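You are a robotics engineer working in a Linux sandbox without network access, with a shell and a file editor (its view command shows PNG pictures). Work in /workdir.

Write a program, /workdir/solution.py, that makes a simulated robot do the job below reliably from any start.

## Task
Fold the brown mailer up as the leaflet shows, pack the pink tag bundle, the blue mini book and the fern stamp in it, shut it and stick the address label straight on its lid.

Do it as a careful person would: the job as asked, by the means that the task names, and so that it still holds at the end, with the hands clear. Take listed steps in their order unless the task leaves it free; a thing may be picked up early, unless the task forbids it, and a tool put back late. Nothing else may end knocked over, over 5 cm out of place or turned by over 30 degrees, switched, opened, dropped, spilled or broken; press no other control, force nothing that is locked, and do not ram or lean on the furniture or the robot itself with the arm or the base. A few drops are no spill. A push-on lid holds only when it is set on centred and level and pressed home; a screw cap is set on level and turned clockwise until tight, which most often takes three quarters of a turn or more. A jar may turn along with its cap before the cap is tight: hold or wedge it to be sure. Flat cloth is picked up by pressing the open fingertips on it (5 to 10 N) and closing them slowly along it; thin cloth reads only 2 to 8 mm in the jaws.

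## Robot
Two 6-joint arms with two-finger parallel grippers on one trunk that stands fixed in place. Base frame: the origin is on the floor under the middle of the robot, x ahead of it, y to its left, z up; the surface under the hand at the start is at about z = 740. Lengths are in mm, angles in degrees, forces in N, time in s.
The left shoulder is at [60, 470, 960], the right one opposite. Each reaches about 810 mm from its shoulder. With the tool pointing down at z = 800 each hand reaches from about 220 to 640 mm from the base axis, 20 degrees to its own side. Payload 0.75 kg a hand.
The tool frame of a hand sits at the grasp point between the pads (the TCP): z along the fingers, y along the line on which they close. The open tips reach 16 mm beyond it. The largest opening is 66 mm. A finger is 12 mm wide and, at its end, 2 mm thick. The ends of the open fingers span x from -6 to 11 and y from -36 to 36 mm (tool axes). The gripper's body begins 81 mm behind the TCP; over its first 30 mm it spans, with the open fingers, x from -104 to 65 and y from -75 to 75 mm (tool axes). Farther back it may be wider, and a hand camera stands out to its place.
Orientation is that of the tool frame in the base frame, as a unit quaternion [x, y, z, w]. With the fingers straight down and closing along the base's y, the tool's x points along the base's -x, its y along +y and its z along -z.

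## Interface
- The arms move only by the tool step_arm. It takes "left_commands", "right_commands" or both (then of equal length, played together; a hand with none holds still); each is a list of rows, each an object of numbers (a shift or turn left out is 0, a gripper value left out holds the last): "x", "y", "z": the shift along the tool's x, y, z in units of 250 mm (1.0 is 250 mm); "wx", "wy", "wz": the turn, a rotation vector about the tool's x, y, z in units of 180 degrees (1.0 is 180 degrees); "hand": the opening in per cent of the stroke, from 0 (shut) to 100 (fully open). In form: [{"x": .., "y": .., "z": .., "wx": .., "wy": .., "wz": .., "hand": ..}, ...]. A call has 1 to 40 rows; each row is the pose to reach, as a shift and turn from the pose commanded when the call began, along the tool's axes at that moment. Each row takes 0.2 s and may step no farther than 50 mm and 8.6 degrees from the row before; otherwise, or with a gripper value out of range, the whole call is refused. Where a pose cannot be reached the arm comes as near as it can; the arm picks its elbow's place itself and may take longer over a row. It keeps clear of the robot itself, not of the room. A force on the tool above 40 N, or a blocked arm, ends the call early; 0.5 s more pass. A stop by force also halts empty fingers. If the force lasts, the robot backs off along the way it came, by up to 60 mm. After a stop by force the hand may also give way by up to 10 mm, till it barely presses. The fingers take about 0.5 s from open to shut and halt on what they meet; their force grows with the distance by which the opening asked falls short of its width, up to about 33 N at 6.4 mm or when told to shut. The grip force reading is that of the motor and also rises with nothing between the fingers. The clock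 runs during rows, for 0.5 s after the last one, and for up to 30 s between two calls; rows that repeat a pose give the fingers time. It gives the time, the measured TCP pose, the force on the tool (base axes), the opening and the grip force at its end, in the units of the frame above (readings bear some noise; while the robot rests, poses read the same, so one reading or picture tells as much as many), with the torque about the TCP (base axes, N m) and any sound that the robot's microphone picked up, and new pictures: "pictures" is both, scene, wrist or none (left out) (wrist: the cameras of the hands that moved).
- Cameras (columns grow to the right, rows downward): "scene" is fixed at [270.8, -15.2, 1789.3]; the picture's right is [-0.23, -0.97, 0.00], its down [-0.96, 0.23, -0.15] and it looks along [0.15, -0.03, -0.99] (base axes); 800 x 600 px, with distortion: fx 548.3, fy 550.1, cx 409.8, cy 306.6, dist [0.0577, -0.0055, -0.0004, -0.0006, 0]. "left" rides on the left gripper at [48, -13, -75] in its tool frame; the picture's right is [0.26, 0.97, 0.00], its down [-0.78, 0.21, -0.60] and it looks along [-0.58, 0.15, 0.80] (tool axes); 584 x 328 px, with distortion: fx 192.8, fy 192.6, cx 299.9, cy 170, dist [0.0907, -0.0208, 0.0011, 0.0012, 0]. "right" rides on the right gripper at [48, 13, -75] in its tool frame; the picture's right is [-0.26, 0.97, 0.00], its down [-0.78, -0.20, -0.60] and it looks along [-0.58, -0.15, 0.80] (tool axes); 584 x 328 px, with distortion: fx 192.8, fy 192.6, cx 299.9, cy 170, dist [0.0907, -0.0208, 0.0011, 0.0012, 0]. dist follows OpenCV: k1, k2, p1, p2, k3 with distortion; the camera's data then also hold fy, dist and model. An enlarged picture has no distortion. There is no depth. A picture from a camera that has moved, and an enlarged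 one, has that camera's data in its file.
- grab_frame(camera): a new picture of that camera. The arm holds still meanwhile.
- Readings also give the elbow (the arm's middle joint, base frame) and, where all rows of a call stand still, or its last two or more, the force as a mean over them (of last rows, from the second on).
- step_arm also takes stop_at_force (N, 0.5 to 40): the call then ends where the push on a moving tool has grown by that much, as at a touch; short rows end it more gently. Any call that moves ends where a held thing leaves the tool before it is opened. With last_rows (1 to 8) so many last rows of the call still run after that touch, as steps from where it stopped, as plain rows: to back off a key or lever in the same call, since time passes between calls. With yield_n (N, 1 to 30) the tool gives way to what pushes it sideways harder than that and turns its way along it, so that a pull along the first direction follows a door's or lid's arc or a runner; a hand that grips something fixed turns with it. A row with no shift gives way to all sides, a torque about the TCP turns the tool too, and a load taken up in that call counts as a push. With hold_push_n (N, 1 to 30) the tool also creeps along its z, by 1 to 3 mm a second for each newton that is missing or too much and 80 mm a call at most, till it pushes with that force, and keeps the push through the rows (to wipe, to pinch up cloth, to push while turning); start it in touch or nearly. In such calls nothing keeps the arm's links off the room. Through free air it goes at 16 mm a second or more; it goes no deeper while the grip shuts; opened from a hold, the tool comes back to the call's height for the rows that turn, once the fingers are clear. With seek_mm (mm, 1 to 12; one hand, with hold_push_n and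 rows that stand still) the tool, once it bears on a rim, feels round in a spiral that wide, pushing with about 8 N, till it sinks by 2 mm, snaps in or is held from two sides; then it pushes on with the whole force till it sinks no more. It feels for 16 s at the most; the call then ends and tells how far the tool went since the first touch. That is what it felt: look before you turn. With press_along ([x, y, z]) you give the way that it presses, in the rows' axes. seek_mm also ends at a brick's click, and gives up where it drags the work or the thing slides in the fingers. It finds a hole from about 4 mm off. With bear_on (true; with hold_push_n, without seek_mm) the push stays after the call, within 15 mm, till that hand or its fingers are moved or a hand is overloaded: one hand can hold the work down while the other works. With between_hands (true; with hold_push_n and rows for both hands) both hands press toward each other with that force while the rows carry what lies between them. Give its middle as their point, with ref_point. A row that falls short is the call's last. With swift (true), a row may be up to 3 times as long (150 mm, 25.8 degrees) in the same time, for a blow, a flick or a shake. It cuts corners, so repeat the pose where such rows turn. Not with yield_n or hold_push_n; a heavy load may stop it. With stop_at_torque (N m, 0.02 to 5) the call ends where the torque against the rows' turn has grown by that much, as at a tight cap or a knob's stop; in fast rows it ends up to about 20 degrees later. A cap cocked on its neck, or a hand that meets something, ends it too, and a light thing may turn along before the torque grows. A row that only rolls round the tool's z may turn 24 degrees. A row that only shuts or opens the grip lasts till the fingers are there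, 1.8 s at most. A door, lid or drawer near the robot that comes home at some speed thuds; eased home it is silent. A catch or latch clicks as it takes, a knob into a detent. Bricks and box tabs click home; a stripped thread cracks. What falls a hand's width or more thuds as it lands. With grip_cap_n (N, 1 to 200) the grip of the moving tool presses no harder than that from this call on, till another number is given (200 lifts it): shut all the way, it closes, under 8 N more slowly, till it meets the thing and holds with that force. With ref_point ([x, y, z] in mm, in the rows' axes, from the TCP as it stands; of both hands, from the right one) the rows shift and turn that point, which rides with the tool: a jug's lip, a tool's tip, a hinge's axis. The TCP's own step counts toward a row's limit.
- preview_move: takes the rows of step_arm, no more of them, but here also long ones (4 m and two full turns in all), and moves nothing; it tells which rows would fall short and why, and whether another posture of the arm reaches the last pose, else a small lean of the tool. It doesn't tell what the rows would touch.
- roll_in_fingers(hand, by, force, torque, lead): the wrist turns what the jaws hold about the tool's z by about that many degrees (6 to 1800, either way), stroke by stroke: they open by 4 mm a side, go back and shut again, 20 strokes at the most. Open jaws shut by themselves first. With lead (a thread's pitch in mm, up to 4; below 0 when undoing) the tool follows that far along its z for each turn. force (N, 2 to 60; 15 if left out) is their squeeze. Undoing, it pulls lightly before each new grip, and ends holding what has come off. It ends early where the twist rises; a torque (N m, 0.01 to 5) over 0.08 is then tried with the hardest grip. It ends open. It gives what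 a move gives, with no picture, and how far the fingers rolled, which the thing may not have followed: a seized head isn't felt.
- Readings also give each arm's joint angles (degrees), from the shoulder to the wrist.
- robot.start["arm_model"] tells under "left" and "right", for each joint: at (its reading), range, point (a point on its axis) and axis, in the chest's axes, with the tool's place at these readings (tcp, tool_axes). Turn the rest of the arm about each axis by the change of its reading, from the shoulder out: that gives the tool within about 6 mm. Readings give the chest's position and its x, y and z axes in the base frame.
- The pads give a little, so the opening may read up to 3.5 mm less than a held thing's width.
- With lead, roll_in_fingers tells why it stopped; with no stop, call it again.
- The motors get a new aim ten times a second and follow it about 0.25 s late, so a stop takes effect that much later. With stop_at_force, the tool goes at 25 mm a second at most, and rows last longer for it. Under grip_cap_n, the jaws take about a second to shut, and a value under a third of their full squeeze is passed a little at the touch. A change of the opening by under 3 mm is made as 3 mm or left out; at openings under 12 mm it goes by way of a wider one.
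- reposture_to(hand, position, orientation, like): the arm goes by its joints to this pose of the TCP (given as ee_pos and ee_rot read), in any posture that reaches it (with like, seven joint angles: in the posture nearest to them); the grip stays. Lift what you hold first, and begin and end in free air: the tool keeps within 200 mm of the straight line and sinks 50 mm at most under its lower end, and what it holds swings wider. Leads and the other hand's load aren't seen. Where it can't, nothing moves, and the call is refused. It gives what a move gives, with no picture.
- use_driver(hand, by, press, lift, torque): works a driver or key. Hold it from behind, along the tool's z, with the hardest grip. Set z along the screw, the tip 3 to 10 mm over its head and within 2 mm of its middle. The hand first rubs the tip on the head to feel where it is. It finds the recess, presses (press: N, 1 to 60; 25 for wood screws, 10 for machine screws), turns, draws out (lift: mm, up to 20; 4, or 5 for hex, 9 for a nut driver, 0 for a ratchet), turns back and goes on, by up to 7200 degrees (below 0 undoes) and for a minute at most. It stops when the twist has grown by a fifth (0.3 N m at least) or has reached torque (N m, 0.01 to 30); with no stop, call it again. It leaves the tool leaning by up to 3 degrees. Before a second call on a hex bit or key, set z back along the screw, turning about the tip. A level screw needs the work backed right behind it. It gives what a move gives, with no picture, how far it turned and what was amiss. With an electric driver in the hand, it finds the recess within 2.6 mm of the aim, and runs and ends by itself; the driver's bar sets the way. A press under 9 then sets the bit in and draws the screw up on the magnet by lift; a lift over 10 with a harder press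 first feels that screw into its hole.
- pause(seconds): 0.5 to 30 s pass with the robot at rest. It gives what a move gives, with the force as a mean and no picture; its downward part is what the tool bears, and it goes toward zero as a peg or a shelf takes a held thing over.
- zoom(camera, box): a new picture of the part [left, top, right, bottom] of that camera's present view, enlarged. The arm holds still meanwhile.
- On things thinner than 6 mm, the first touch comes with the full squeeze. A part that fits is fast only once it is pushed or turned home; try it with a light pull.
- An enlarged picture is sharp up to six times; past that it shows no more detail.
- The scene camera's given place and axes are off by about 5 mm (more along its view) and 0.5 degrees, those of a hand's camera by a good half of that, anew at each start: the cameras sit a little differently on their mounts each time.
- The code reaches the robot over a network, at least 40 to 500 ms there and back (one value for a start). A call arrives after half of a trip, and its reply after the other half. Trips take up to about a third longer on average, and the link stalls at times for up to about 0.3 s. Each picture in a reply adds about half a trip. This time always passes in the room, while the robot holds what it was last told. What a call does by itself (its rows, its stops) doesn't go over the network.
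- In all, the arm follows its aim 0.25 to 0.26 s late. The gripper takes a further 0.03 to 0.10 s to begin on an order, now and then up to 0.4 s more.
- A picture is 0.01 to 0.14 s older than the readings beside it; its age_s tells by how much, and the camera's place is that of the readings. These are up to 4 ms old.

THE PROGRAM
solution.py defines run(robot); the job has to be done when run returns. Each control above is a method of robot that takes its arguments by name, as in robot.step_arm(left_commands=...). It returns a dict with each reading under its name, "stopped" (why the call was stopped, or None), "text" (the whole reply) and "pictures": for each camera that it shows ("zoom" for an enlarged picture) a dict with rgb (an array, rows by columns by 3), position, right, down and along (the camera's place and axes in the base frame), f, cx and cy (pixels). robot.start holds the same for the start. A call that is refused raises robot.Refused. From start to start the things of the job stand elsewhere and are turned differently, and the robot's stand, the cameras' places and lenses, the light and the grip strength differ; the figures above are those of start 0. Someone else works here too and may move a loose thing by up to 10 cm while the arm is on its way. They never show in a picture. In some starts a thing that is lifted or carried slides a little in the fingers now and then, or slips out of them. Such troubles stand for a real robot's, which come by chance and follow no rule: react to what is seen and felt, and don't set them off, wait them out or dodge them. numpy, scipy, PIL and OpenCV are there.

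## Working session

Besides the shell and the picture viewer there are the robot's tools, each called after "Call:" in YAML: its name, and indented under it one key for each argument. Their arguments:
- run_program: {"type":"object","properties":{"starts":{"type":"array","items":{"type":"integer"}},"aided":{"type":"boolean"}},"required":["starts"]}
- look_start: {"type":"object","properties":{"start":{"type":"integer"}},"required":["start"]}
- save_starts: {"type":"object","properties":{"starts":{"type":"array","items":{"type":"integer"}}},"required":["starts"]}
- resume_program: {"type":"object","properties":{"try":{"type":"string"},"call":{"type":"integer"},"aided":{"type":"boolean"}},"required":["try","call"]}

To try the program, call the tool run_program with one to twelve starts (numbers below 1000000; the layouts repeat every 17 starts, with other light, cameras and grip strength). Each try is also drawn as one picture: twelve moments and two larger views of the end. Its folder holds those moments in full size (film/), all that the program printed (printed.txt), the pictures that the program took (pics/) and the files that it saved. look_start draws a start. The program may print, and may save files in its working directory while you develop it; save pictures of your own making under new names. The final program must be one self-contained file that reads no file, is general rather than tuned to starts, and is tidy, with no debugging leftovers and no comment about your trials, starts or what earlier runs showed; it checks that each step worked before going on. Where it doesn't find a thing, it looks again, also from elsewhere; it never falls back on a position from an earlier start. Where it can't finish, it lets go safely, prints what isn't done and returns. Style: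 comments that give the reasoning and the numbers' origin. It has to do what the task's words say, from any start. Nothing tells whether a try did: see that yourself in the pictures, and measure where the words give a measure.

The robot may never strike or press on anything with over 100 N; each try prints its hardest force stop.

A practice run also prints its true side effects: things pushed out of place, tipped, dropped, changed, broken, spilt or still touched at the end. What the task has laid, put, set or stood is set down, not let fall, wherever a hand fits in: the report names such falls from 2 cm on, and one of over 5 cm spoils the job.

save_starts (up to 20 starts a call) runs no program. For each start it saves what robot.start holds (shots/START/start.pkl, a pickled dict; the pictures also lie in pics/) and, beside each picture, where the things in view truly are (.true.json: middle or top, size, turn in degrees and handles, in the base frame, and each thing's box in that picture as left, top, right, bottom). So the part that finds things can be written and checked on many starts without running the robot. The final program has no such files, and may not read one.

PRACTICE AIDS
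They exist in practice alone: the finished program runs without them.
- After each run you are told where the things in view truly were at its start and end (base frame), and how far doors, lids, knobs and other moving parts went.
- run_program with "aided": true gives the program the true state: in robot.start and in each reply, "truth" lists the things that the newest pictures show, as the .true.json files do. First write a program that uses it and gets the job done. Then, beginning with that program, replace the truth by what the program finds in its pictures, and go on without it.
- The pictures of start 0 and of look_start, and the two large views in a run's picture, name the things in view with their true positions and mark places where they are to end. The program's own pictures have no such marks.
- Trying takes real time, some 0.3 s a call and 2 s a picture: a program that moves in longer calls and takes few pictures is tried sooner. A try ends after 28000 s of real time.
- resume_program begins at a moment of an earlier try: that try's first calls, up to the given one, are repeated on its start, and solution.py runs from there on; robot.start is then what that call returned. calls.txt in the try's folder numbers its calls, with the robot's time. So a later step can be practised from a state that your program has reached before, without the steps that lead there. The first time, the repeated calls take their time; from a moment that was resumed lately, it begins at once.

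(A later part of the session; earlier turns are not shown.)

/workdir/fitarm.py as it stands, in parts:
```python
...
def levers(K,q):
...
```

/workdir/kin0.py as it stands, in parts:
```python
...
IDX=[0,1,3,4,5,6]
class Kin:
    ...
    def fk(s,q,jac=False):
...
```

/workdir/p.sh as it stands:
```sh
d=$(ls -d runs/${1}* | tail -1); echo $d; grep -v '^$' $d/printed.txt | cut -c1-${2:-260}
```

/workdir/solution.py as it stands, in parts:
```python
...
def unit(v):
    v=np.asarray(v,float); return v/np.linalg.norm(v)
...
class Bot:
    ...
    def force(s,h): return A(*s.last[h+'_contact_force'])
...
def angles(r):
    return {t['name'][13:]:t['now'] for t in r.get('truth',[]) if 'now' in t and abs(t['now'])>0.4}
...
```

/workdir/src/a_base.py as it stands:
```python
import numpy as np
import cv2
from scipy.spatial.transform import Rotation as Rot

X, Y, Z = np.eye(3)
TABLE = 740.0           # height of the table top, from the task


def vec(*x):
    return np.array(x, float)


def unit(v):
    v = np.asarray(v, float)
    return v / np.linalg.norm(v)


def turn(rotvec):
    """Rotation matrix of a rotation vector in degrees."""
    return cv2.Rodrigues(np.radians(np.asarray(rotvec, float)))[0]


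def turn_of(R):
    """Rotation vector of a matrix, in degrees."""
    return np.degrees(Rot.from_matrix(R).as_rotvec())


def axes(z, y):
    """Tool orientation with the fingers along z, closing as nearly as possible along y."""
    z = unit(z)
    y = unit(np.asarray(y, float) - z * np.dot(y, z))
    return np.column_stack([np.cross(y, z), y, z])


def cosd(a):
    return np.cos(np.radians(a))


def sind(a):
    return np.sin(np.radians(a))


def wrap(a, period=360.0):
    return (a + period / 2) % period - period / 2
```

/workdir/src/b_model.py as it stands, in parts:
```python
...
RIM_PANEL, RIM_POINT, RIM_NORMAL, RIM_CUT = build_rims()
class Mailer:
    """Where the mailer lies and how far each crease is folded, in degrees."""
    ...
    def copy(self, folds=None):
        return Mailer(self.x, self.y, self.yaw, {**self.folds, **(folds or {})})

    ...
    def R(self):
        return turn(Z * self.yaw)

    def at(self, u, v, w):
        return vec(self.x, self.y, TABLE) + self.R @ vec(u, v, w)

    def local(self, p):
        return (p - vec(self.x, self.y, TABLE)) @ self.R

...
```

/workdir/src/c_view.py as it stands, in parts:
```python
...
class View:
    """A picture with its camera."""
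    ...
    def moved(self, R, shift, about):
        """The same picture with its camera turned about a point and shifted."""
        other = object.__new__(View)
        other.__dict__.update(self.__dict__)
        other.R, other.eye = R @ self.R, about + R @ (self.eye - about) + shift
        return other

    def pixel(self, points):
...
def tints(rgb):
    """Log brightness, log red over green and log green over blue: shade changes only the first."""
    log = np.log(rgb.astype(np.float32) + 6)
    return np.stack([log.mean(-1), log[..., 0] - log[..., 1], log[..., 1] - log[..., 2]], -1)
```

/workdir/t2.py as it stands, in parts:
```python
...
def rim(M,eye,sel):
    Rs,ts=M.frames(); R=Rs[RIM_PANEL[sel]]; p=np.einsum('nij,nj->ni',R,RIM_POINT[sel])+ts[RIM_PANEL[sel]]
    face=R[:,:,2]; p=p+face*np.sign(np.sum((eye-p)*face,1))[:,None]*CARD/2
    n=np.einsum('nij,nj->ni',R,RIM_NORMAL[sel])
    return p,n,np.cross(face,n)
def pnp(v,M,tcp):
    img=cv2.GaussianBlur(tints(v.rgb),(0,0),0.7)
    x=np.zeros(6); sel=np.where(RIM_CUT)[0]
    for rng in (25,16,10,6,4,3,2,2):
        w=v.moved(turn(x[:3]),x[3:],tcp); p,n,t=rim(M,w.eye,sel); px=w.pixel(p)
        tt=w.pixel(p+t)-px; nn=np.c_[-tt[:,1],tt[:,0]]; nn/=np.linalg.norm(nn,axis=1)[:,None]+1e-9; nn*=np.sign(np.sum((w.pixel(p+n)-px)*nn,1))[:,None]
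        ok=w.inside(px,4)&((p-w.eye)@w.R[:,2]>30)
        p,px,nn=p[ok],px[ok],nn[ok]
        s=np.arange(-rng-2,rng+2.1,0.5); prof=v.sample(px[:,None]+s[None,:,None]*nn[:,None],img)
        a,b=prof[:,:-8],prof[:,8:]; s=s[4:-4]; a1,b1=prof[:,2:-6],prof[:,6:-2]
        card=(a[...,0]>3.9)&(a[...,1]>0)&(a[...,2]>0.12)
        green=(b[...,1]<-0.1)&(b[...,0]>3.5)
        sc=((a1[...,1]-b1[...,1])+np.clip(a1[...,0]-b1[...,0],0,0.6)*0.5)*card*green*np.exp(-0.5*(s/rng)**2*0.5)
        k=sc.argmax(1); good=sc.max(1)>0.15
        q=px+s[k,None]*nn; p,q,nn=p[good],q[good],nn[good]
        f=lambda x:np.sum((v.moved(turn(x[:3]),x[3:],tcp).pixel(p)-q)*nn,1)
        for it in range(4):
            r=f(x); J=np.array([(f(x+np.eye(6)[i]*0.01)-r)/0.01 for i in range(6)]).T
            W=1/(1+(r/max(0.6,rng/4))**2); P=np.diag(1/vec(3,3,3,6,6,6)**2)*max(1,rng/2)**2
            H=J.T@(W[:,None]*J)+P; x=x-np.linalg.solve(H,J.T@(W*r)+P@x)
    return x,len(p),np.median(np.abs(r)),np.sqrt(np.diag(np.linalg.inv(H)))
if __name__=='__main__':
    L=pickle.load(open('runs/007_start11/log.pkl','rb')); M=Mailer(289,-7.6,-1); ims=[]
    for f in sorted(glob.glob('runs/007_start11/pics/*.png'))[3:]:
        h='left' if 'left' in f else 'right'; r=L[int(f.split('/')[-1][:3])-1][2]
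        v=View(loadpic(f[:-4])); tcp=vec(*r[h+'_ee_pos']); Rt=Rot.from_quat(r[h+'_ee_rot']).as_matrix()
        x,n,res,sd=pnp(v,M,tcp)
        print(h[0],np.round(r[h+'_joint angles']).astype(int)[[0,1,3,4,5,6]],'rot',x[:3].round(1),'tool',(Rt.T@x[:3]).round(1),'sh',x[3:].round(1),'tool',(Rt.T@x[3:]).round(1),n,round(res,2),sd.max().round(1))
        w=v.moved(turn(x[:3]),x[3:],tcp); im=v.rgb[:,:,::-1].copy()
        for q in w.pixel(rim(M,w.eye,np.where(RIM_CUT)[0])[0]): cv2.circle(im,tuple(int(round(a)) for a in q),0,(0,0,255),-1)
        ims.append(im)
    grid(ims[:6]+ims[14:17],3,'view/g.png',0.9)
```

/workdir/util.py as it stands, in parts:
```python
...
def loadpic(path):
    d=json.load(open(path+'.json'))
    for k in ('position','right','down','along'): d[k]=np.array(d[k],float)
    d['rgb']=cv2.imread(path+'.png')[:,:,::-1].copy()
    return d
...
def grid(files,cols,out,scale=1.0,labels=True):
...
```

View /workdir/view/g.png

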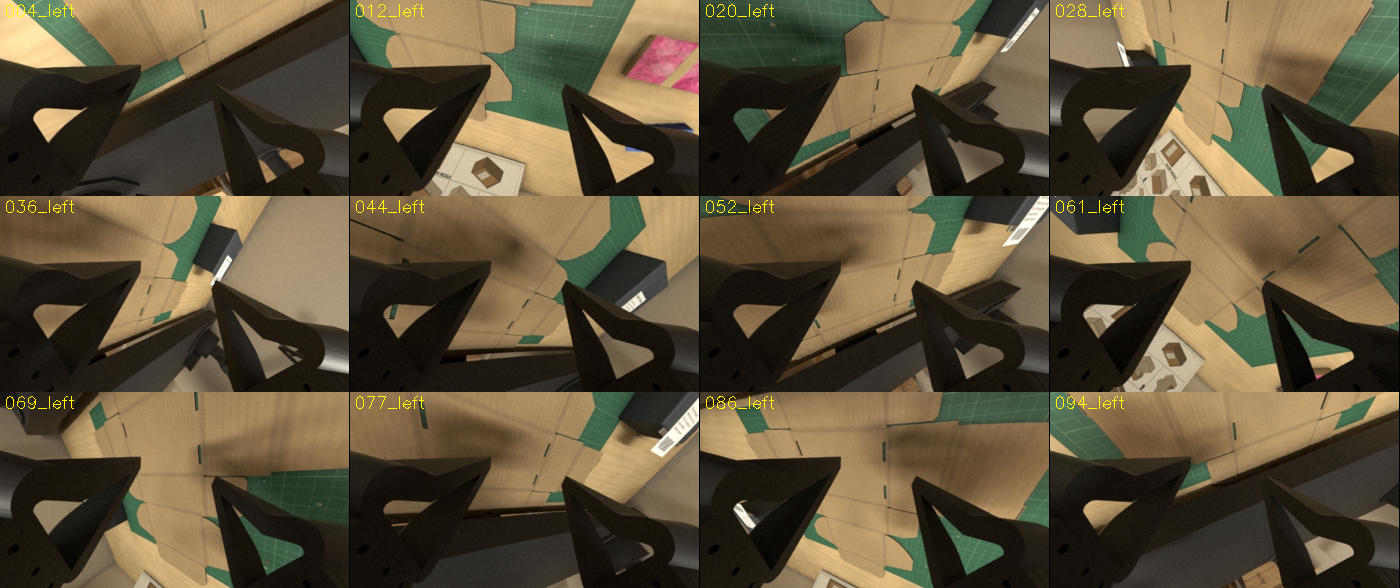

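```bash
cd /workdir && python3 - <<'EOF'
s=open('t2.py').read()
s=s.replace("""        k=sc.argmax(1); good=sc.max(1)>0.15
        q=px+s[k,None]*nn;""","""        k=sc.argmax(1); good=sc.max(1)>0.15
        g=np.maximum(0,-np.gradient(prof[...,1]+0.5*prof[...,0],axis=1))[:,4:-4]**2*(np.abs(s[None]-s[k,None])<1.6)+1e-12
        q=px+((g*s).sum(1)/g.sum(1))[:,None]*nn;""")
s=s[:s.index("if __name__")]
s+='''
if __name__=='__main__':
    from kin0 import Kin,IDX
    from scipy.optimize import least_squares
    exec(open('fitarm.py').read().split('L=pickle')[0])
    L=pickle.load(open('runs/007_start11/log.pkl','rb')); M=Mailer(289,-7.6,-1); ims=[]; D={'left':[],'right':[]}
    S=pickle.load(open('shots/11/start.pkl','rb'))
    for f in sorted(glob.glob('runs/007_start11/pics/*.png'))[3:]:
        h='left' if 'left' in f else 'right'; v=View(loadpic(f[:-4]))
        mount=vec(48,-13 if h=='left' else 13,-75)
        i=min(range(len(L)),key=lambda i:np.linalg.norm(vec(*L[i][2][h+'_ee_pos'])+Rot.from_quat(L[i][2][h+'_ee_rot']).apply(mount)-v.eye)+(0 if 'taken' in L[i][2] else 0.0)); r=L[i][2]
        tcp=vec(*r[h+'_ee_pos']); Rt=Rot.from_quat(r[h+'_ee_rot']).as_matrix()
        x,n,res,sd=pnp(v,M,tcp)
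        K=Kin(S['arm_model'][h]); q=np.array(r[h+'_joint angles'])[IDX]
        qp=np.array(L[i-2 if not L[i][1] else i-1][2][h+'_joint angles'])[IDX]
        D[h].append((K,q,x,sd,np.sign(q-qp),levers(K,q)))
        w=v.moved(turn(x[:3]),x[3:],tcp); im=v.rgb[:,:,::-1].copy()
        for q in w.pixel(rim(M,w.eye,np.where(RIM_CUT)[0])[0]): cv2.circle(im,tuple(int(round(a)) for a in q),0,(0,0,255),-1)
        ims.append(im)
    grid(ims[:4]+ims[14:16],3,'view/g.png',0.9)
    for h in D:
      for mode in (0,1,2):
        def f(z,raw=False):
            out=[]
            for K,q,x,sd,sg,tau in D[h]:
                p0,R0=K.fk(q); p,R=K.fk(q+z[:6]+(mode>0)*z[12:18]*tau+(mode>1)*z[18:24]*sg)
                e=np.r_[turn_of(R@turn(z[6:9])@R0.T),p+R@z[9:12]-p0]-x
                out.append(e if raw else e/np.hypot(sd,[.1,.1,.1,.4,.4,.4]))
            return np.array(out) if raw else np.r_[np.ravel(out),z/np.r_[[3]*6,[.3]*3,[3]*3,[1]*12]]
        z=least_squares(f,np.zeros(24),loss='soft_l1').x; print(h,mode,z[:6],z[6:12],z[12:18],z[18:]); e=f(z,True); print('  rms',np.sqrt((e**2).mean(0)))
        if mode==0:
            for d,ee in zip(D[h],e): print('     ',d[1].round(0),d[2].round(1),ee.round(1),d[3].max().round(1))
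'''
open('t2.py','w').write(s)
EOF
python3 t2.py
```

```text
left 0 [ 1.405  0.948 -1.082 -3.385  0.161 -1.043] [-0.124  0.089  0.01  -0.884  1.827 -2.866] [0. 0. 0. 0. 0. 0.] [0. 0. 0. 0. 0. 0.]
  rms [0.766 0.506 0.244 1.245 2.62  1.316]
      [  47.    9.  116. -158.  -55.   -0.] [ 1.  -0.8 -3.5  4.3 -1.  -1.7] [ 0.4 -1.7 -0.7 -3.5 -1.2  1. ] 3.7
      [  31.   22.  100. -160.  -54. -165.] [ 2.6 -2.4 -4.1  1.4 -1.8 -2.9] [-0.1  0.4 -0.1  1.3  1.1  0.6] 0.8
      [  29.   24.  110. -124.  -43.  -17.] [ 2.  -1.7 -4.7 -5.1 -5.9 -2.8] [-0.1 -0.4  0.2 -0.4  2.  -0.9] 0.4
      [  27.   14.  128. -110.  -43.  147.] [ 2.1 -1.7 -4.9 -4.5 -1.4 -5. ] [-0.2 -0.2  0.1  0.4  1.  -0.6] 1.0
      [  45.   28.   98. -114.  -22.    8.] [ 0.  -3.  -3.9 -8.8 -1.4 -6.3] [ 1.9  0.  -0.  -0.1 -6.7  4. ] 2.9
      [  53.   38.   78. -172.  -42.   71.] [ 0.1 -3.1 -3.7 -3.1 -3.1 -2.3] [ 1.6 -0.  -0.1 -0.5 -4.6  1.9] 1.3
      [  45.   38.   78. -146.  -50.   16.] [ 0.4 -2.9 -3.6 -4.7 -0.5 -5.1] [ 1.3 -0.1 -0.1 -0.3 -3.8  1.1] 1.6
      [ 59.  21. 102.   2.  33.  86.] [ 1.5 -2.4 -4.1 -1.6 -2.1 -0.3] [ 0.2 -0.3 -0.1 -1.5 -1.8  0.1] 0.5
      [ 35.  30. 103.  54.  54. -25.] [ 1.7 -1.9 -4.7 -3.5  0.3 -6.6] [ 0.  -0.1  0.1 -0.5  0.2 -0.4] 0.5
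      [  57.   29.   88.   16.   42. -125.] [ 1.2 -2.7 -4.2 -3.3 -3.7 -0.6] [ 0.3 -0.3  0.2 -1.1 -1.9 -0.6] 2.8
      [ 50.  19. 116.  38.  37.   5.] [ 1.5 -2.1 -4.9 -1.5  0.1 -2.9] [-0.  -0.  -0.  -0.2 -0.8 -0.1] 0.2
      [  46.   12.  117. -148.  -47.    3.] [ 1.4 -2.4 -4.6 -1.4 -2.5 -1.5] [-0.1 -0.2  0.2  0.   0.1  0. ] 2.3
      [ 45.   8. 120.  17.  26. 149.] [ 2.1 -2.6 -4.8 -5.8 -5.6 -0.1] [-0.1  0.3  0.2  1.7  0.2 -0.1] 0.8
      [ 47.  28.  86.   5.  64. 129.] [ 2.1 -2.2 -4.  -0.5 -2.   0.1] [-0.  -0.   0.2  0.5 -0.1 -0.4] 0.9
left 1 [ 1.414  1.194 -1.812 -3.418  0.159 -1.014] [-0.139  0.044  0.01  -0.763  1.947 -3.154] [ 0.    -0.031  0.229 -0.045 -0.648 -0.43 ] [0. 0. 0. 0. 0. 0.]
  rms [0.775 0.487 0.241 1.244 2.485 1.222]
left 2 [ 1.412  1.134 -1.905 -3.48   0.176 -0.987] [-0.129  0.022  0.009 -0.827  1.988 -3.139] [-0.    -0.023  0.26  -0.293 -0.699 -0.474] [-0.007 -0.01  -0.013 -0.055 -0.061  0.055]
  rms [0.774 0.503 0.237 1.205 2.481 1.188]
right 0 [-0.257  0.206  0.111  0.123 -0.035  2.455] [ 0.045 -0.292  0.019 -0.322 -3.572 -0.772] [0. 0. 0. 0. 0. 0.] [0. 0. 0. 0. 0. 0.]
  rms [0.452 0.179 0.101 0.747 1.558 0.693]
      [ 45.  31.  85.  36.  69. -14.] [-0.8  0.9 -2.5  3.9 -4.1 -4.3] [-0.2  0.1 -0.  -0.2  0.4  0.9] 0.5
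      [ 57.   9. 124.   6.  19.  81.] [ 0.   1.  -2.9 -0.9 -4.4 -3.4] [ 0.2  0.1  0.2  0.2 -0.5  0.3] 0.6
      [ 50.  33.  92.  43.  30. -66.] [ 0.2  1.6 -2.2  6.2 -4.7 -1.6] [ 0.   0.  -0.1 -1.2  1.9 -0.3] 1.2
      [ 48.  24. 116.  73.  23. -11.] [-0.1  1.5 -2.3  2.2 -5.3 -4.1] [ 0.   0.1 -0.2 -1.3  0.1  0.2] 0.6
      [  44.   19.  114. -155.  -46.   -0.] [-0.9  1.8 -2.6 -0.6  2.4 -0.1] [ 0.2 -0.5  0.  -0.7 -1.4  0.2] 1.0
      [  48.   27.   97. -162.  -49.   25.] [-0.3  1.1 -2.7 -0.8  1.5 -1. ] [-0.   0.2  0.1  0.6 -0.3  0.5] 0.6
      [  40.   54.   57. -140.  -81.  159.] [-1.   1.1 -2.3  3.6 -4.6 -3.5] [-0.3  0.  -0.  -0.   0.8 -0.3] 1.1
      [  43.   28.   98. -138.  -45. -175.] [-0.4  1.3 -2.6  1.5 -5.5 -3.8] [-0.1  0.1  0.   0.1  0.3  0.3] 0.6
      [  44.   25.  112. -125.  -16. -161.] [ 0.3  1.2 -2.4  0.6 -5.5 -5. ] [-0.   0.2 -0.1 -1.2  0.2  1.2] 0.8
      [  50.   22.  100. -175.  -51.   65.] [ 0.1  0.9 -2.8  1.1 -2.8  0.1] [-0.1  0.1  0.   0.4  4.2 -0.9] 1.2
      [  43.   29.  104. -132.  -62.  146.] [-1.3  1.3 -2.5  3.6 -3.8 -2.4] [ 0.1 -0.1  0.1 -0.4  0.3 -1. ] 0.5
      [  34.   48.   60. -140.  -91.  155.] [-1.5  1.2 -2.2  3.1 -2.2 -2.8] [ 0.2 -0.  -0.   0.4 -1.3 -1.1] 0.6
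      [ 40.  24. 105.  36.  51.  -8.] [-0.6  1.  -2.7  2.2 -4.5 -2.8] [ 0.  -0.   0.   0.2 -0.2 -0.1] 0.5
      [ 48.  19. 114.  16.  42.  24.] [-1.9  0.2 -2.7  0.1 -2.5 -1. ] [ 1.6  0.3 -0.1  1.4 -2.7 -0.8] 0.5
right 1 [-0.24   0.557 -0.461  0.098 -0.035  2.494] [ 0.049 -0.323  0.019 -0.353 -3.647 -1.054] [-0.    -0.043  0.173 -0.023 -0.236  0.26 ] [0. 0. 0. 0. 0. 0.]
  rms [0.448 0.171 0.102 0.747 1.523 0.648]
right 2 [-0.268  0.564 -0.583  0.019 -0.036  2.516] [ 0.023 -0.296  0.019 -0.316 -3.557 -0.698] [-0.    -0.051  0.219 -0.4   -0.103  0.14 ] [ 0.032  0.018  0.007 -0.115  0.054 -0.038]
  rms [0.49  0.159 0.096 0.641 1.365 0.644]
```

View /workdir/view/g.png

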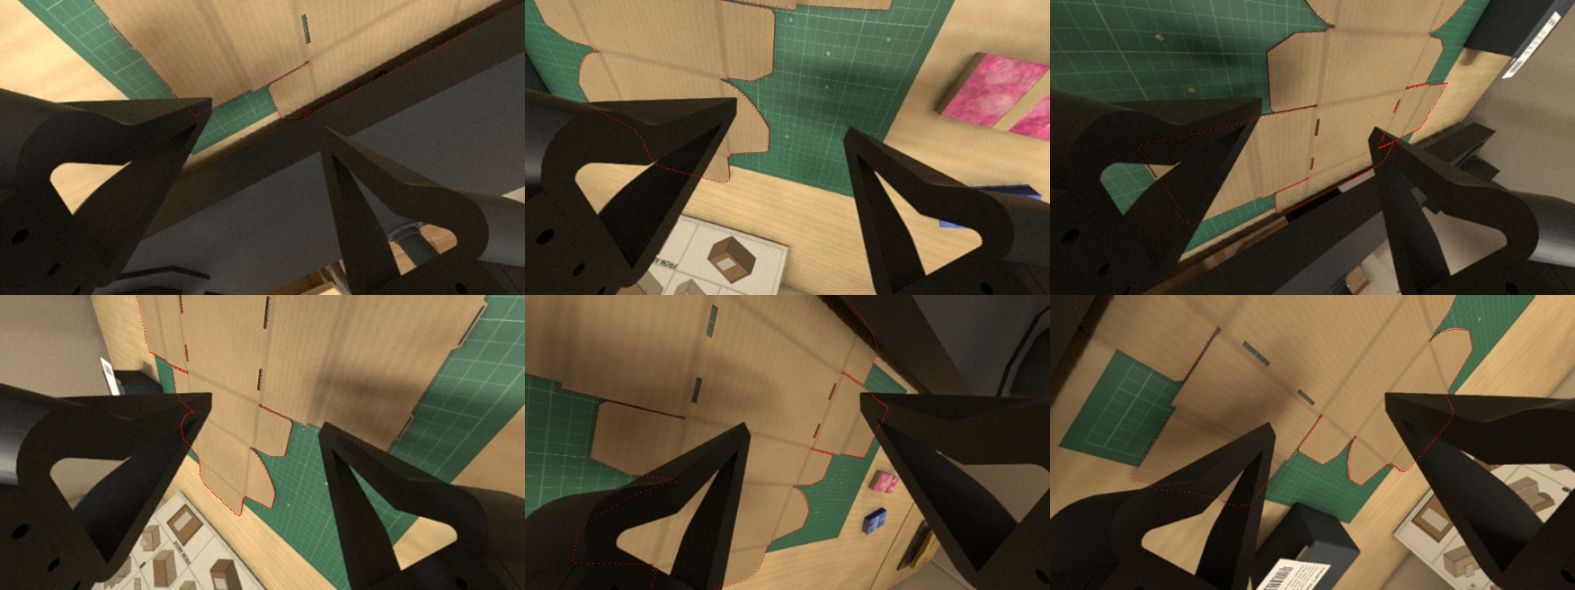

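```bash
cd /workdir
cat > src/d_arm.py <<'EOF'


# ---------------------------------------------------------------- arms
JOINTS = [0, 1, 3, 4, 5, 6]     # of the seven readings, the third is not a joint
TIP = vec(2, 0, 16)             # middle of the shut fingertips, in tool axes


class Failed(Exception):
    """A step did not work."""


class Arm:
    """Kinematics of one arm. Joint angles are as the motors read them; poses are true ones."""

    def __init__(self, side, start):
        model = start['arm_model'][side]
        chest = vec(*start['chest position'])
        self.side, self.sign = side, 1 if side == 'left' else -1
        self.home = np.array(model['at'])[JOINTS]
        self.range = np.array(model['range'])[JOINTS]
        self.points = np.array(model['point'])[JOINTS] + chest
        self.axes = np.array([unit(a) for a in np.array(model['axis'])[JOINTS]])
        self.tool = (vec(*model['tcp']) + chest, Rot.from_matrix(np.array(model['tool_axes']).T).as_matrix())
        self.offsets = np.zeros(6)      # true joint angles less their readings
        self.mount = np.zeros(6)        # turn and shift of the camera on its mount
        self.q = self.home.copy()       # last reading
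        self.aim = self.home.copy()     # where the joints are meant to be
        self.told = self.tool           # the pose last commanded
        self.way = np.zeros(6)          # which way each joint last turned
        self.trim = np.zeros(6)         # what the model of the lag misses
        self.opening = 100.0

    def chain(self, q):
        """Joint axes, points on them and the tool pose for these angles."""
        R, t, joint_axes, points = np.eye(3), np.zeros(3), [], []
        for axis, point, angle in zip(self.axes, self.points, q - self.home):
            joint_axes.append(R @ axis)
            points.append(R @ point + t)
            Q = turn(axis * angle)
            t = t + R @ (point - Q @ point)
            R = R @ Q
        return np.array(joint_axes), np.array(points), R @ self.tool[0] + t, R @ self.tool[1]

    def pose(self, q=None):
        """True place of the fingertips' middle and the tool's axes."""
        _, _, p, R = self.chain((self.q if q is None else q) + self.offsets)
        return p + R @ TIP, R

    def solve(self, tip, R, q):
        """Joint angles near q for this pose, or None if it is out of reach."""
        q = q + self.offsets
        for _ in range(40):
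            joint_axes, points, p, now = self.chain(q)
            p = p + now @ TIP
            miss = np.r_[tip - p, 200 * np.radians(turn_of(R @ now.T))]
            if np.abs(miss).max() < 0.02:
                return q - self.offsets
            J = np.vstack([np.cross(joint_axes, p - points).T, 200 * joint_axes.T])
            step = np.degrees(np.linalg.solve(J.T @ J + 4 * np.eye(6), J.T @ miss))
            q = q + step * min(1, 20 / np.abs(step).max())
        return None

    def postures(self, tip, R):
        """All elbow-up joint angles within the joints' ranges that give this pose."""
        wrist = tip - 216 * R[:, 2] - self.points[1]
        heading = np.degrees(np.arctan2(wrist[1], wrist[0])) * self.axes[0][2]
        found = []
        for roll in (0, 90, 180, -90):
            q = self.solve(tip, R, vec(heading, 25, 90, roll, 50, 0))
            if q is not None:
                q = wrap(q)
                for c in (q, wrap(q * vec(1, 1, 1, 1, -1, 1) + vec(0, 0, 0, 180, 0, 180))):
                    c = self.solve(tip, R, c)
                    if c is not None and self.margin(c) > 0:
                        found.append(c)
                break
        return found

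    def margin(self, q):
        """Degrees left to the nearest end of a joint's range; the elbow locks straight near 11."""
        return min((q - self.range[:, 0]).min(), (self.range[:, 1] - q).min(), q[2] - 20)

    def lag(self, q):
        """How far each joint sags under the arm's weight, and how far friction holds it back.

        The links weigh about 0.8, 0.9 and 0.85 kg; the joints give 0.15 degrees for each N m.
        """
        joint_axes, points, p, R = self.chain(q)
        torque = np.zeros(6)
        for kg, centre, joints in ((0.8, 0.45 * points[1] + 0.55 * points[2], 2),
                                   (0.9, (points[2] + points[4]) / 2, 3),
                                   (0.85, p + R @ vec(8, 0, -120), 6)):
            moments = np.cross(centre - points[:joints], -0.00981 * kg * Z)
            torque[:joints] += np.sum(moments * joint_axes[:joints], 1)
        return 0.15 * torque, vec(0.3, 0.24, 0.25, 0.25, 0.17, 0.35) + 0.07 * np.abs(torque)

    def order(self, q):
        """The pose to command so that the joints come to rest at q."""
        change = q - self.aim
        # Below 0.04 degrees a joint is not worth dragging through its band of friction.
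        self.way = np.where(np.abs(change) > 0.04, np.sign(change), self.way)
        self.aim = q
        sag, band = self.lag(q)
        return self.chain(q - sag + self.way * band + self.trim)[2:]


class Robot:
    """Both arms, moved by waypoints (fingertip place, tool axes, opening in per cent)."""

    def __init__(self, link):
        self.link = link
        self.left, self.right = self.arms = [Arm(side, link.start) for side in ('left', 'right')]
        self.note(link.start)

    def note(self, reply):
        self.reply = reply
        for arm in self.arms:
            arm.q = np.array(reply[arm.side + '_joint angles'])[JOINTS]
            arm.read = (vec(*reply[arm.side + '_ee_pos']), Rot.from_quat(reply[arm.side + '_ee_rot']).as_matrix())
            arm.width = reply[arm.side + '_gripper_width']
            arm.force = vec(*reply[arm.side + '_contact_force'])
        return reply

    def plan(self, paths, step):
        """Joint angles and opening for each row, the hands passing their waypoints together."""
        state = {arm: (*arm.pose(arm.aim), arm.opening) for arm in paths}
        rows = {arm: [] for arm in paths}
        q = {arm: arm.aim for arm in paths}
        for i in range(max(len(path) for path in paths.values())):
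            goal = {}
            for arm, path in paths.items():
                given = list(path[i]) if i < len(path) else []
                goal[arm] = [old if new is None else new for old, new in zip(state[arm], given + [None] * 3)]
            turns = {arm: turn_of(goal[arm][1] @ state[arm][1].T) for arm in paths}
            # Room is left below a row's limits of 50 mm and 8.6 degrees for the lag's sake.
            count = max(int(np.ceil(max(np.linalg.norm(goal[arm][0] - state[arm][0]) / step,
                                        np.linalg.norm(turns[arm]) / 5, 1) - 1e-6)) for arm in paths)
            for arm in paths:
                tip, R, opening = state[arm]
                for part in np.arange(1, count + 1) / count:
                    q[arm] = arm.solve(tip + (goal[arm][0] - tip) * part, turn(turns[arm] * part) @ R, q[arm])
                    if q[arm] is None or arm.margin(q[arm]) < 0:
                        raise Failed('the %s hand cannot reach %s' % (arm.side, np.round(goal[arm][0])))
                    rows[arm].append((q[arm], goal[arm][2]))
            state = goal
        return rows

    def move(self, paths, step=25, **options):
        """Play the waypoints of one hand or both, at most step mm a row."""
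        rows = self.plan(paths, step)
        for first in range(0, len(next(iter(rows.values()))), 40):
            commands = {}
            for arm in rows:
                p0, R0 = arm.told
                commands[arm.side + '_commands'] = lines = []
                for q, arm.opening in rows[arm][first:first + 40]:
                    arm.told = p, R = arm.order(q)
                    numbers = np.r_[R0.T @ (p - p0) / 250, turn_of(R0.T @ R) / 180, arm.opening]
                    lines.append(dict(zip(('x', 'y', 'z', 'wx', 'wy', 'wz', 'hand'), map(float, numbers))))
            self.note(self.link.step_arm(**commands, **options))
            if self.reply['stopped']:
                for arm in rows:
                    arm.told, arm.aim, arm.way = arm.read, arm.q, np.zeros(6)
                raise Failed(self.reply['stopped'])

    def swing(self, arm, tip, R, q=None):
        """Go by the joints, through free air, into the posture nearest to the present one."""
        if q is None:
            options = arm.postures(tip, R)
            if not options:
                raise Failed('the %s hand cannot reach %s' % (arm.side, np.round(tip)))
            q = min(options, key=lambda c: np.abs(c - arm.q).sum() + 10 * max(0, 40 - arm.margin(c)))
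        arm.aim = arm.q
        arm.told = p, R = arm.order(q)
        self.note(self.link.reposture_to(hand=arm.side, position=p.tolist(), like=np.insert(q, 2, 0).tolist(),
                                         orientation=Rot.from_matrix(R).as_quat().tolist()))

    def settle(self, *arms, within=1.0):
        """In free air: trim the command until the fingertips are where they are meant to be."""
        for _ in range(3):
            off = [arm for arm in arms if np.linalg.norm(arm.pose()[0] - arm.pose(arm.aim)[0]) > within]
            if not off:
                return
            paths = {}
            for arm in off:
                paths[arm] = [arm.pose(arm.aim)]
                sag, band = arm.lag(arm.aim)
                # A joint that was dragged to the end of its band shows what the model misses.
                arm.trim += np.where((arm.aim - arm.q) * arm.way > 0, arm.aim - arm.q, 0)
                arm.aim = arm.q
            self.move(paths)
EOF
cat > dev.py <<'EOF'


# ---- dev helpers
import pickle
np.set_printoptions(precision=1, suppress=True, linewidth=220)
LOG=[]
class Spy:
    def __init__(s,r): s.r=r; s.start=r.start; s.Refused=r.Refused; s.n=0
    def __getattr__(s,name):
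        f=getattr(s.r,name)
        def g(**k):
            r=f(**k); s.n+=1
            for l in r['text'].split('\n'):
                if name in('step_arm','reposture_to') and not l.startswith(('t:','left_','right_','chest','left joints','right joints','taken')): print('NOTE',s.n,l[:250])
            return r
        return g
def thing(r,name):
    for t in r.get('truth',[]):
        if t['name']==name: return t
def true_folds(r):
    out={}
    for t in r.get('truth',[]):
        if 'now' in t:
            w=t['name'].split()[2:]; s={'left':' L','right':' R'}.get(w[0],''); w=' '.join(w[1:] if s else w)
            out[{'front wall':'front','back wall':'back','tuck flap':'flap','lid wing':'wing','outer wall':'outer','wall top':'top','inner wall':'inner'}.get(w,w)+s]=t['now']
    return out
def true_mailer(r):
    m=thing(r,'brown mailer'); return Mailer(m['centre'][0],m['centre'][1],wrap(m['yaw']+90),true_folds(r))
def report(bot,tag,M,arm=None,pic=True):
    r=bot.link.grab_frame(camera='scene') if pic else bot.reply
    m=thing(r,'brown mailer'); s=''
    for a in ([arm] if arm else []):
        s+=' tip %s aim %s F %s'%(M.local(a.pose()[0]),M.local(a.pose(a.aim)[0]),a.force@M.R)
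    print(bot.link.n,tag,s,{k:round(v) for k,v in sorted(true_folds(r).items()) if abs(v)>1},m and (m['centre'],m['yaw']+90,m['tilt']))
def offs11(bot):
    bot.left.offsets=vec(1.405,.948,-1.082,-3.385,.161,-1.043); bot.right.offsets=vec(-.257,.206,.111,.123,-.035,2.455)
def end(): print('\n'*2000)
EOF
cat > mk.sh <<'EOF'
cat src/*.py dev.py $1 > solution.py && python3 -m py_compile solution.py
EOF
cat > e5.py <<'EOF'
def run(link):
    bot=Robot(Spy(link)); offs11(bot); M=true_mailer(link.start); L,Rr=bot.left,bot.right; B=M.R
    try:
        RH=B@axes([0,sind(35),-cosd(35)],[1,0,0])
        bot.swing(Rr,M.at(95,-30,60),RH); bot.move({Rr:[(M.at(95,-30,12),None,0)]}); bot.settle(Rr); report(bot,'hold hover',M,Rr,False)
        bot.move({Rr:[(M.at(95,-30,-2),)]},step=6); report(bot,'hold',M,Rr,False)
        R=B@axes([0,-cosd(58),-sind(58)],[0,-1,0])
        bot.swing(L,M.at(95,152,50),R); bot.move({L:[(M.at(95,151,8),None,0)]}); report(bot,'hover',M,L,False); bot.settle(L); report(bot,'hover',M,L,False)
        bot.move({L:[(M.at(95,151,0),)]},step=4); report(bot,'down',M,L,False)
        bot.move({L:[(M.at(95,143,1),)]},step=4); report(bot,'pre',M,L)
        arc=lambda a,rad:(M.at(95,89.7+rad*cosd(a),1.5+rad*sind(a)),)
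        for a0 in (0,15,30):
            bot.move({L:[arc(a,52) for a in range(a0+5,a0+16,5)]}); report(bot,a0+15,M,L)
        bot.move({L:[arc(45,70),(M.at(95,165,30),)]}); report(bot,'off',M,L)
        for v in (110,95,80,65,50):
            bot.move({L:[(M.at(95,155,6),),(M.at(95,130,6),),(M.at(95,v+15,20),),(M.at(95,v,28),)]},step=10); report(bot,('push',v),M,L)
            bot.move({L:[(M.at(95,v+20,35),),(M.at(95,155,30),)]}); report(bot,'off',M,L)
        link.pause(seconds=10); report(bot,'10s',M)
        link.pause(seconds=30); report(bot,'40s',M)
    except Failed as e: print('FAILED',e)
    end()
EOF
sh mk.sh e5.py
```

```text
(no output)
```

Call:
run_program:
  starts: [11]
  aided: true

```text
start 11: the program ran to its end; ended at 85 s after 45 calls; force stops 0; side effects: parcel back is still touched; picture: runs/008_start11/film.png
truly, at the start (base frame, mm): brown mailer middle [289.0, -8.0, 741.0], turned -91.0 degrees; pink tag bundle middle [397.0, 358.0, 748.0], turned -95.0 degrees; brown mailer inside top [293.0, -8.0, 743.0], turned -91.0 degrees; blue mini book middle [518.0, 405.0, 748.0], turned 115.0 degrees; fern stamp middle [317.0, 384.0, 748.0], turned 22.0 degrees; address label middle [415.0, -287.0, 815.0], turned -93.0 degrees; brown mailer left inner wall middle [291.0, 202.0, 741.0], turned to 0.0 degrees (shut 90.0, open 0.0); brown mailer left wall top middle [290.0, 162.0, 741.0], turned to 0.0 degrees (shut 90.0, open 0.0); brown mailer front wall middle [191.0, -7.0, 741.0], turned to 0.0 degrees (shut 90.0, open 0.0); brown mailer back wall middle [387.0, -9.0, 741.0], turned to -0.0 degrees (shut 90.0, open 0.0); brown mailer right outer wall middle [287.0, -138.0, 741.0], turned to 0.0 degrees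 (shut 90.0, open 0.0); brown mailer left outer wall middle [290.0, 122.0, 741.0], turned to 0.0 degrees (shut 90.0, open 0.0); brown mailer right front ear middle [191.0, -124.0, 741.0], turned to -0.0 degrees (shut 90.0, open 0.0); brown mailer right back ear middle [384.0, -126.0, 741.0], turned to 0.0 degrees (shut 90.0, open 0.0); brown mailer left front ear middle [193.0, 111.0, 741.0], turned to -0.0 degrees (shut 90.0, open 0.0); brown mailer left back ear middle [386.0, 109.0, 741.0], turned to 0.0 degrees (shut 90.0, open 0.0)
truly, at the end (base frame, mm): brown mailer middle [292.0, -4.0, 742.0], turned -91.0 degrees; pink tag bundle middle [397.0, 358.0, 748.0], turned -95.0 degrees; brown mailer inside top [296.0, -4.0, 743.0], turned -91.0 degrees; blue mini book middle [518.0, 405.0, 748.0], turned 115.0 degrees; fern stamp middle [317.0, 384.0, 748.0], turned 22.0 degrees; address label middle [415.0, -287.0, 815.0], turned -93.0 degrees; brown mailer back wall middle [390.0, -6.0, 741.0], turned to -0.0 degrees (shut 90.0, open 0.0); brown mailer left back ear middle [392.0, 111.0, 742.0], turned to 0.3 degrees (shut 90.0, open 0.0); brown mailer right back ear middle [386.0, -124.0, 742.0], turned to 0.0 degrees (shut 90.0, open 0.0); brown mailer left wall top middle [296.0, 166.0, 742.0], turned to 0.0 degrees (shut 90.0, open 0.0); brown mailer left outer wall middle [295.0, 126.0, 742.0], turned to -0.0 degrees (shut 90.0, open 0.0); brown mailer lid middle [487.0, -9.0, 741.0], turned to 0.0 degrees (shut 90.0, open 0.0); brown mailer left inner wall middle [297.0, 205.0, 742.0], turned to -0.0 degrees (shut 90.0, open 0.0); brown mailer right lid wing middle [484.0, -118.0, 742.0], turned to 0.0 degrees (shut 90.0, open 0.0); brown mailer left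 lid wing middle [489.0, 101.0, 742.0], turned to 0.0 degrees (shut 90.0, open 0.0); brown mailer right outer wall middle [289.0, -134.0, 742.0], turned to 0.0 degrees (shut 90.0, open 0.0)
truly, parts that move: brown mailer left inner wall turns from 90 (shut) to 0 (open) degrees: 0 at the start, 0 to 0 on the way, -0 at the end; brown mailer left wall top turns from 90 (shut) to 0 (open) degrees: 0 at the start, 0 to 0 on the way, 0 at the end; brown mailer front wall turns from 90 (shut) to 0 (open) degrees: 0 at the start, 0 to 0 on the way, 0 at the end; brown mailer back wall turns from 90 (shut) to 0 (open) degrees: -0 at the start, -0 to -0 on the way, -0 at the end; brown mailer right outer wall turns from 90 (shut) to 0 (open) degrees: 0 at the start, 0 to 0 on the way, 0 at the end; brown mailer left outer wall turns from 90 (shut) to 0 (open) degrees: 0 at the start, 0 to 0 on the way, -0 at the end; brown mailer right front ear turns from 90 (shut) to 0 (open) degrees: -0 at the start, -0 to -0 on the way, -0 at the end; brown mailer right back ear turns from 90 (shut) to 0 (open) degrees: 0 at the start, 0 to 0 on the way, 0 at the end
[94.9 64.5 27.2] aim [95. 65. 28.] F [-5.4  4.2  2.3] {} ([292.0, -4.0, 742.0], -1.0, 0)
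37 off  tip [ 95.9 153.9  29.5] aim [ 95. 155.  30.] F [ 4.4 -2.3 -3.1] {} ([292.0, -4.0, 742.0], -1.0, 0)
39 ('push', 50)  tip [94.3 49.  27. ] aim [95. 50. 28.] F [-4.6  4.6  1.7] {} ([292.0, -4.0, 742.0], -1.0, 0)
41 off  tip [ 95.6 153.8  30.9] aim [ 95. 155.  30.] F [ 4.6 -1.8 -4. ] {} ([292.0, -4.0, 742.0], -1.0, 0)
42 10s  {} ([292.0, -4.0, 742.0], -1.0, 0)
43 40s  {} ([292.0, -4.0, 742.0], -1.0, 0)
```

```bash
cd /workdir && sh p.sh
```

```text
runs/008_start11
5 hold hover  tip [ 93.9 -28.3  13.6] aim [ 95. -30.  12.] F [-0.8 -0.5 -4.6] {} ([289.0, -8.0, 741.0], -1.0, 0)
6 hold  tip [ 96.2 -26.2   3.3] aim [ 95. -30.  -2.] F [-4.2 -5.5  9.3] {} ([290.0, -5.0, 742.0], -1.0, 0)
8 hover  tip [ 92.4 148.9   8.6] aim [ 95. 151.   8.] F [-4.   1.1  3.2] {} ([290.0, -5.0, 742.0], -1.0, 0)
10 hover  tip [ 95.2 151.9   7.9] aim [ 95. 151.   8.] F [ 6.  -2.  -3.4] {} ([290.0, -5.0, 742.0], -1.0, 0)
11 down  tip [ 95.8 151.2  -0.2] aim [ 95. 151.   0.] F [-4.2  4.6  5.7] {} ([290.0, -5.0, 742.0], -1.0, 0)
13 pre  tip [ 99.1 150.    0.2] aim [ 95. 143.   1.] F [-7.   9.8  7.9] {} ([292.0, -5.0, 742.0], -1.0, 0)
15 15  tip [ 95.9 139.1  15.8] aim [ 95.  139.9  15. ] F [ 0.6  0.6 -3. ] {} ([292.0, -5.0, 742.0], -1.0, 0)
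17 30  tip [ 95.5 133.9  27.6] aim [ 95.  134.7  27.5] F [-0.9  0.5 -4.2] {} ([292.0, -5.0, 742.0], -1.0, 0)
19 45  tip [ 95.5 125.9  38.2] aim [ 95.  126.5  38.3] F [-0.4  0.8 -4.2] {} ([292.0, -5.0, 742.0], -1.0, 0)
21 off  tip [ 95.2 163.8  28.7] aim [ 95. 165.  30.] F [ 0.6 -0.4  1.6] {} ([292.0, -4.0, 742.0], -1.0, 0)
23 ('push', 110)  tip [ 96.1 108.8  29.3] aim [ 95. 110.  28.] F [ 0.2  0.8 -3.5] {} ([292.0, -4.0, 742.0], -1.0, 0)
25 off  tip [ 95.8 153.3  30.2] aim [ 95. 155.  30.] F [ 5.2 -2.6 -4. ] {} ([292.0, -4.0, 742.0], -1.0, 0)
27 ('push', 95)  tip [95.6 93.9 30.2] aim [95. 95. 28.] F [-0.6  0.7 -3.4] {} ([292.0, -4.0, 742.0], -1.0, 0)
29 off  tip [ 95.9 153.8  30.1] aim [ 95. 155.  30.] F [ 4.7 -2.8 -3.4] {} ([292.0, -4.0, 742.0], -1.0, 0)
31 ('push', 80)  tip [94.6 79.2 27.1] aim [95. 80. 28.] F [-3.9  4.9  1.6] {} ([292.0, -4.0, 742.0], -1.0, 0)
33 off  tip [ 95.5 153.3  30.2] aim [ 95. 155.  30.] F [ 3.9 -3.5 -3.6] {} ([292.0, -4.0, 742.0], -1.0, 0)
35 ('push', 65)  tip [94.9 64.5 27.2] aim [95. 65. 28.] F [-5.4  4.2  2.3] {} ([292.0, -4.0, 742.0], -1.0, 0)
37 off  tip [ 95.9 153.9  29.5] aim [ 95. 155.  30.] F [ 4.4 -2.3 -3.1] {} ([292.0, -4.0, 742.0], -1.0, 0)
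39 ('push', 50)  tip [94.3 49.  27. ] aim [95. 50. 28.] F [-4.6  4.6  1.7] {} ([292.0, -4.0, 742.0], -1.0, 0)
41 off  tip [ 95.6 153.8  30.9] aim [ 95. 155.  30.] F [ 4.6 -1.8 -4. ] {} ([292.0, -4.0, 742.0], -1.0, 0)
42 10s  {} ([292.0, -4.0, 742.0], -1.0, 0)
43 40s  {} ([292.0, -4.0, 742.0], -1.0, 0)
```

```bash
cd /workdir && cat > t3.py <<'EOF'
import pickle,glob
for f in sorted(glob.glob('src/*.py')): exec(open(f).read())
np.set_printoptions(precision=3,suppress=True,linewidth=200)
L=pickle.load(open('runs/007_start11/log.pkl','rb')); S=pickle.load(open('shots/11/start.pkl','rb'))
for h in ('left','right'):
    a=Arm(h,S); E=[];T=[];G=[]
    for rows,kw,r in L:
        if h not in rows: continue
        q=np.array(r[h+'_joint angles'])[JOINTS]; p,R=rows[h][-1][:2]
        qc=a.solve(p+R@TIP,R,q)
        if qc is None or np.abs(qc-q).max()>2.2: continue
        ax,pt,p,R=a.chain(q); J=np.vstack([np.cross(ax,p-pt).T/1000,ax.T])
        T.append(J.T@np.r_[r[h+'_contact_force'],r[h+'_wrist_torque']]); E.append(q-qc); G.append(a.lag(q)[0]/0.15)
    E,T,G=map(np.array,(E,T,G))
    for j in range(6):
        Xm=np.c_[E[:,j],G[:,j]]; c=np.linalg.lstsq(Xm,T[:,j],rcond=None)[0]; print(h,j,'Nm/deg',c,'res',np.std(Xm@c-T[:,j]).round(3),'sdT',T[:,j].std().round(3))
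EOF
python3 t3.py
```

```text
left 0 Nm/deg [0.367 0.   ] res 0.437 sdT 0.453
left 1 Nm/deg [ 0.69  -0.052] res 0.653 sdT 0.781
left 2 Nm/deg [ 2.8   -0.444] res 0.59 sdT 1.461
left 3 Nm/deg [-0.15   0.065] res 0.188 sdT 0.193
left 4 Nm/deg [-0.797  1.182] res 0.855 sdT 0.891
left 5 Nm/deg [0.113 0.352] res 0.05 sdT 0.067
right 0 Nm/deg [0.939 0.   ] res 0.557 sdT 0.625
right 1 Nm/deg [ 0.798 -0.065] res 0.636 sdT 0.817
right 2 Nm/deg [ 2.561 -0.35 ] res 0.778 sdT 1.462
right 3 Nm/deg [-0.072  0.291] res 0.196 sdT 0.2
right 4 Nm/deg [-0.679 -0.413] res 0.944 sdT 0.957
right 5 Nm/deg [0.066 0.47 ] res 0.055 sdT 0.07
```

```bash
cd /workdir && sed -i 's/T.append(J.T@np.r_\[r\[h+._contact_force.\],r\[h+._wrist_torque.\]\])/T.append(np.r_[(np.cross(ax,pt[4]-pt)\/1000@np.array(r[h+"_contact_force"]))[:3],(ax@np.array(r[h+"_wrist_torque"]))[3:]])/' t3.py && python3 t3.py | head -6;  sed -i 's/pt\[4\]-pt/p-pt/' t3.py && python3 t3.py | head -3
cat > e6.py <<'EOF'
def run(link):
    bot=Robot(Spy(link)); offs11(bot); M=true_mailer(link.start); L,Rr=bot.left,bot.right; B=M.R; D=[]
    bot.swing(Rr,vec(250,-520,1050),axes(-Z,Y))
    try:
      for z,y in ((-Z,Y),([0,-cosd(50),-sind(50)],X),([-cosd(55),0,-sind(55)],Y)):
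        R=axes(z,y); P=vec(500,200,TABLE) 
        bot.swing(L,P+50*Z,R); bot.move({L:[(P+8*Z,None,0)]}); bot.settle(L)
        for d in ([0,0,-3],[0,0,-8],[0,0,-14],[4,0,-14],[0,4,-14],[-4,0,-14],[0,-4,-14],[0,0,-14],[0,0,-8],[0,0,-2]):
            bot.move({L:[(P+vec(*d),)]},step=3); r=link.pause(seconds=1); bot.note(r)
            qc=L.solve(L.told[0]+L.told[1]@TIP,L.told[1],L.q); qc=qc+L.offsets
            print(d,L.pose()[0]-P,r['left_mean force'],np.round(L.q-L.aim,2).tolist())
            D.append((L.q,L.aim,L.told,r['left_mean force'],r['left_wrist_torque'],L.way.copy()))
        bot.move({L:[(P+60*Z,)]})
    except Failed as e: print('FAILED',e)
    pickle.dump(D,open('log.pkl','wb'))
    end()
EOF
sh mk.sh e6.py
```

```text
left 0 Nm/deg [0.513 0.   ] res 0.253 sdT 0.3
left 1 Nm/deg [ 1.685 -0.199] res 0.321 sdT 1.109
left 2 Nm/deg [ 1.284 -0.195] res 0.3 sdT 0.683
left 3 Nm/deg [0.044 0.001] res 0.056 sdT 0.057
left 4 Nm/deg [ 0.132 -0.067] res 0.051 sdT 0.06
left 5 Nm/deg [0.113 0.354] res 0.05 sdT 0.067
left 0 Nm/deg [0.428 0.   ] res 0.45 sdT 0.469
left 1 Nm/deg [ 0.697 -0.052] res 0.686 sdT 0.81
left 2 Nm/deg [ 2.838 -0.447] res 0.596 sdT 1.481
```

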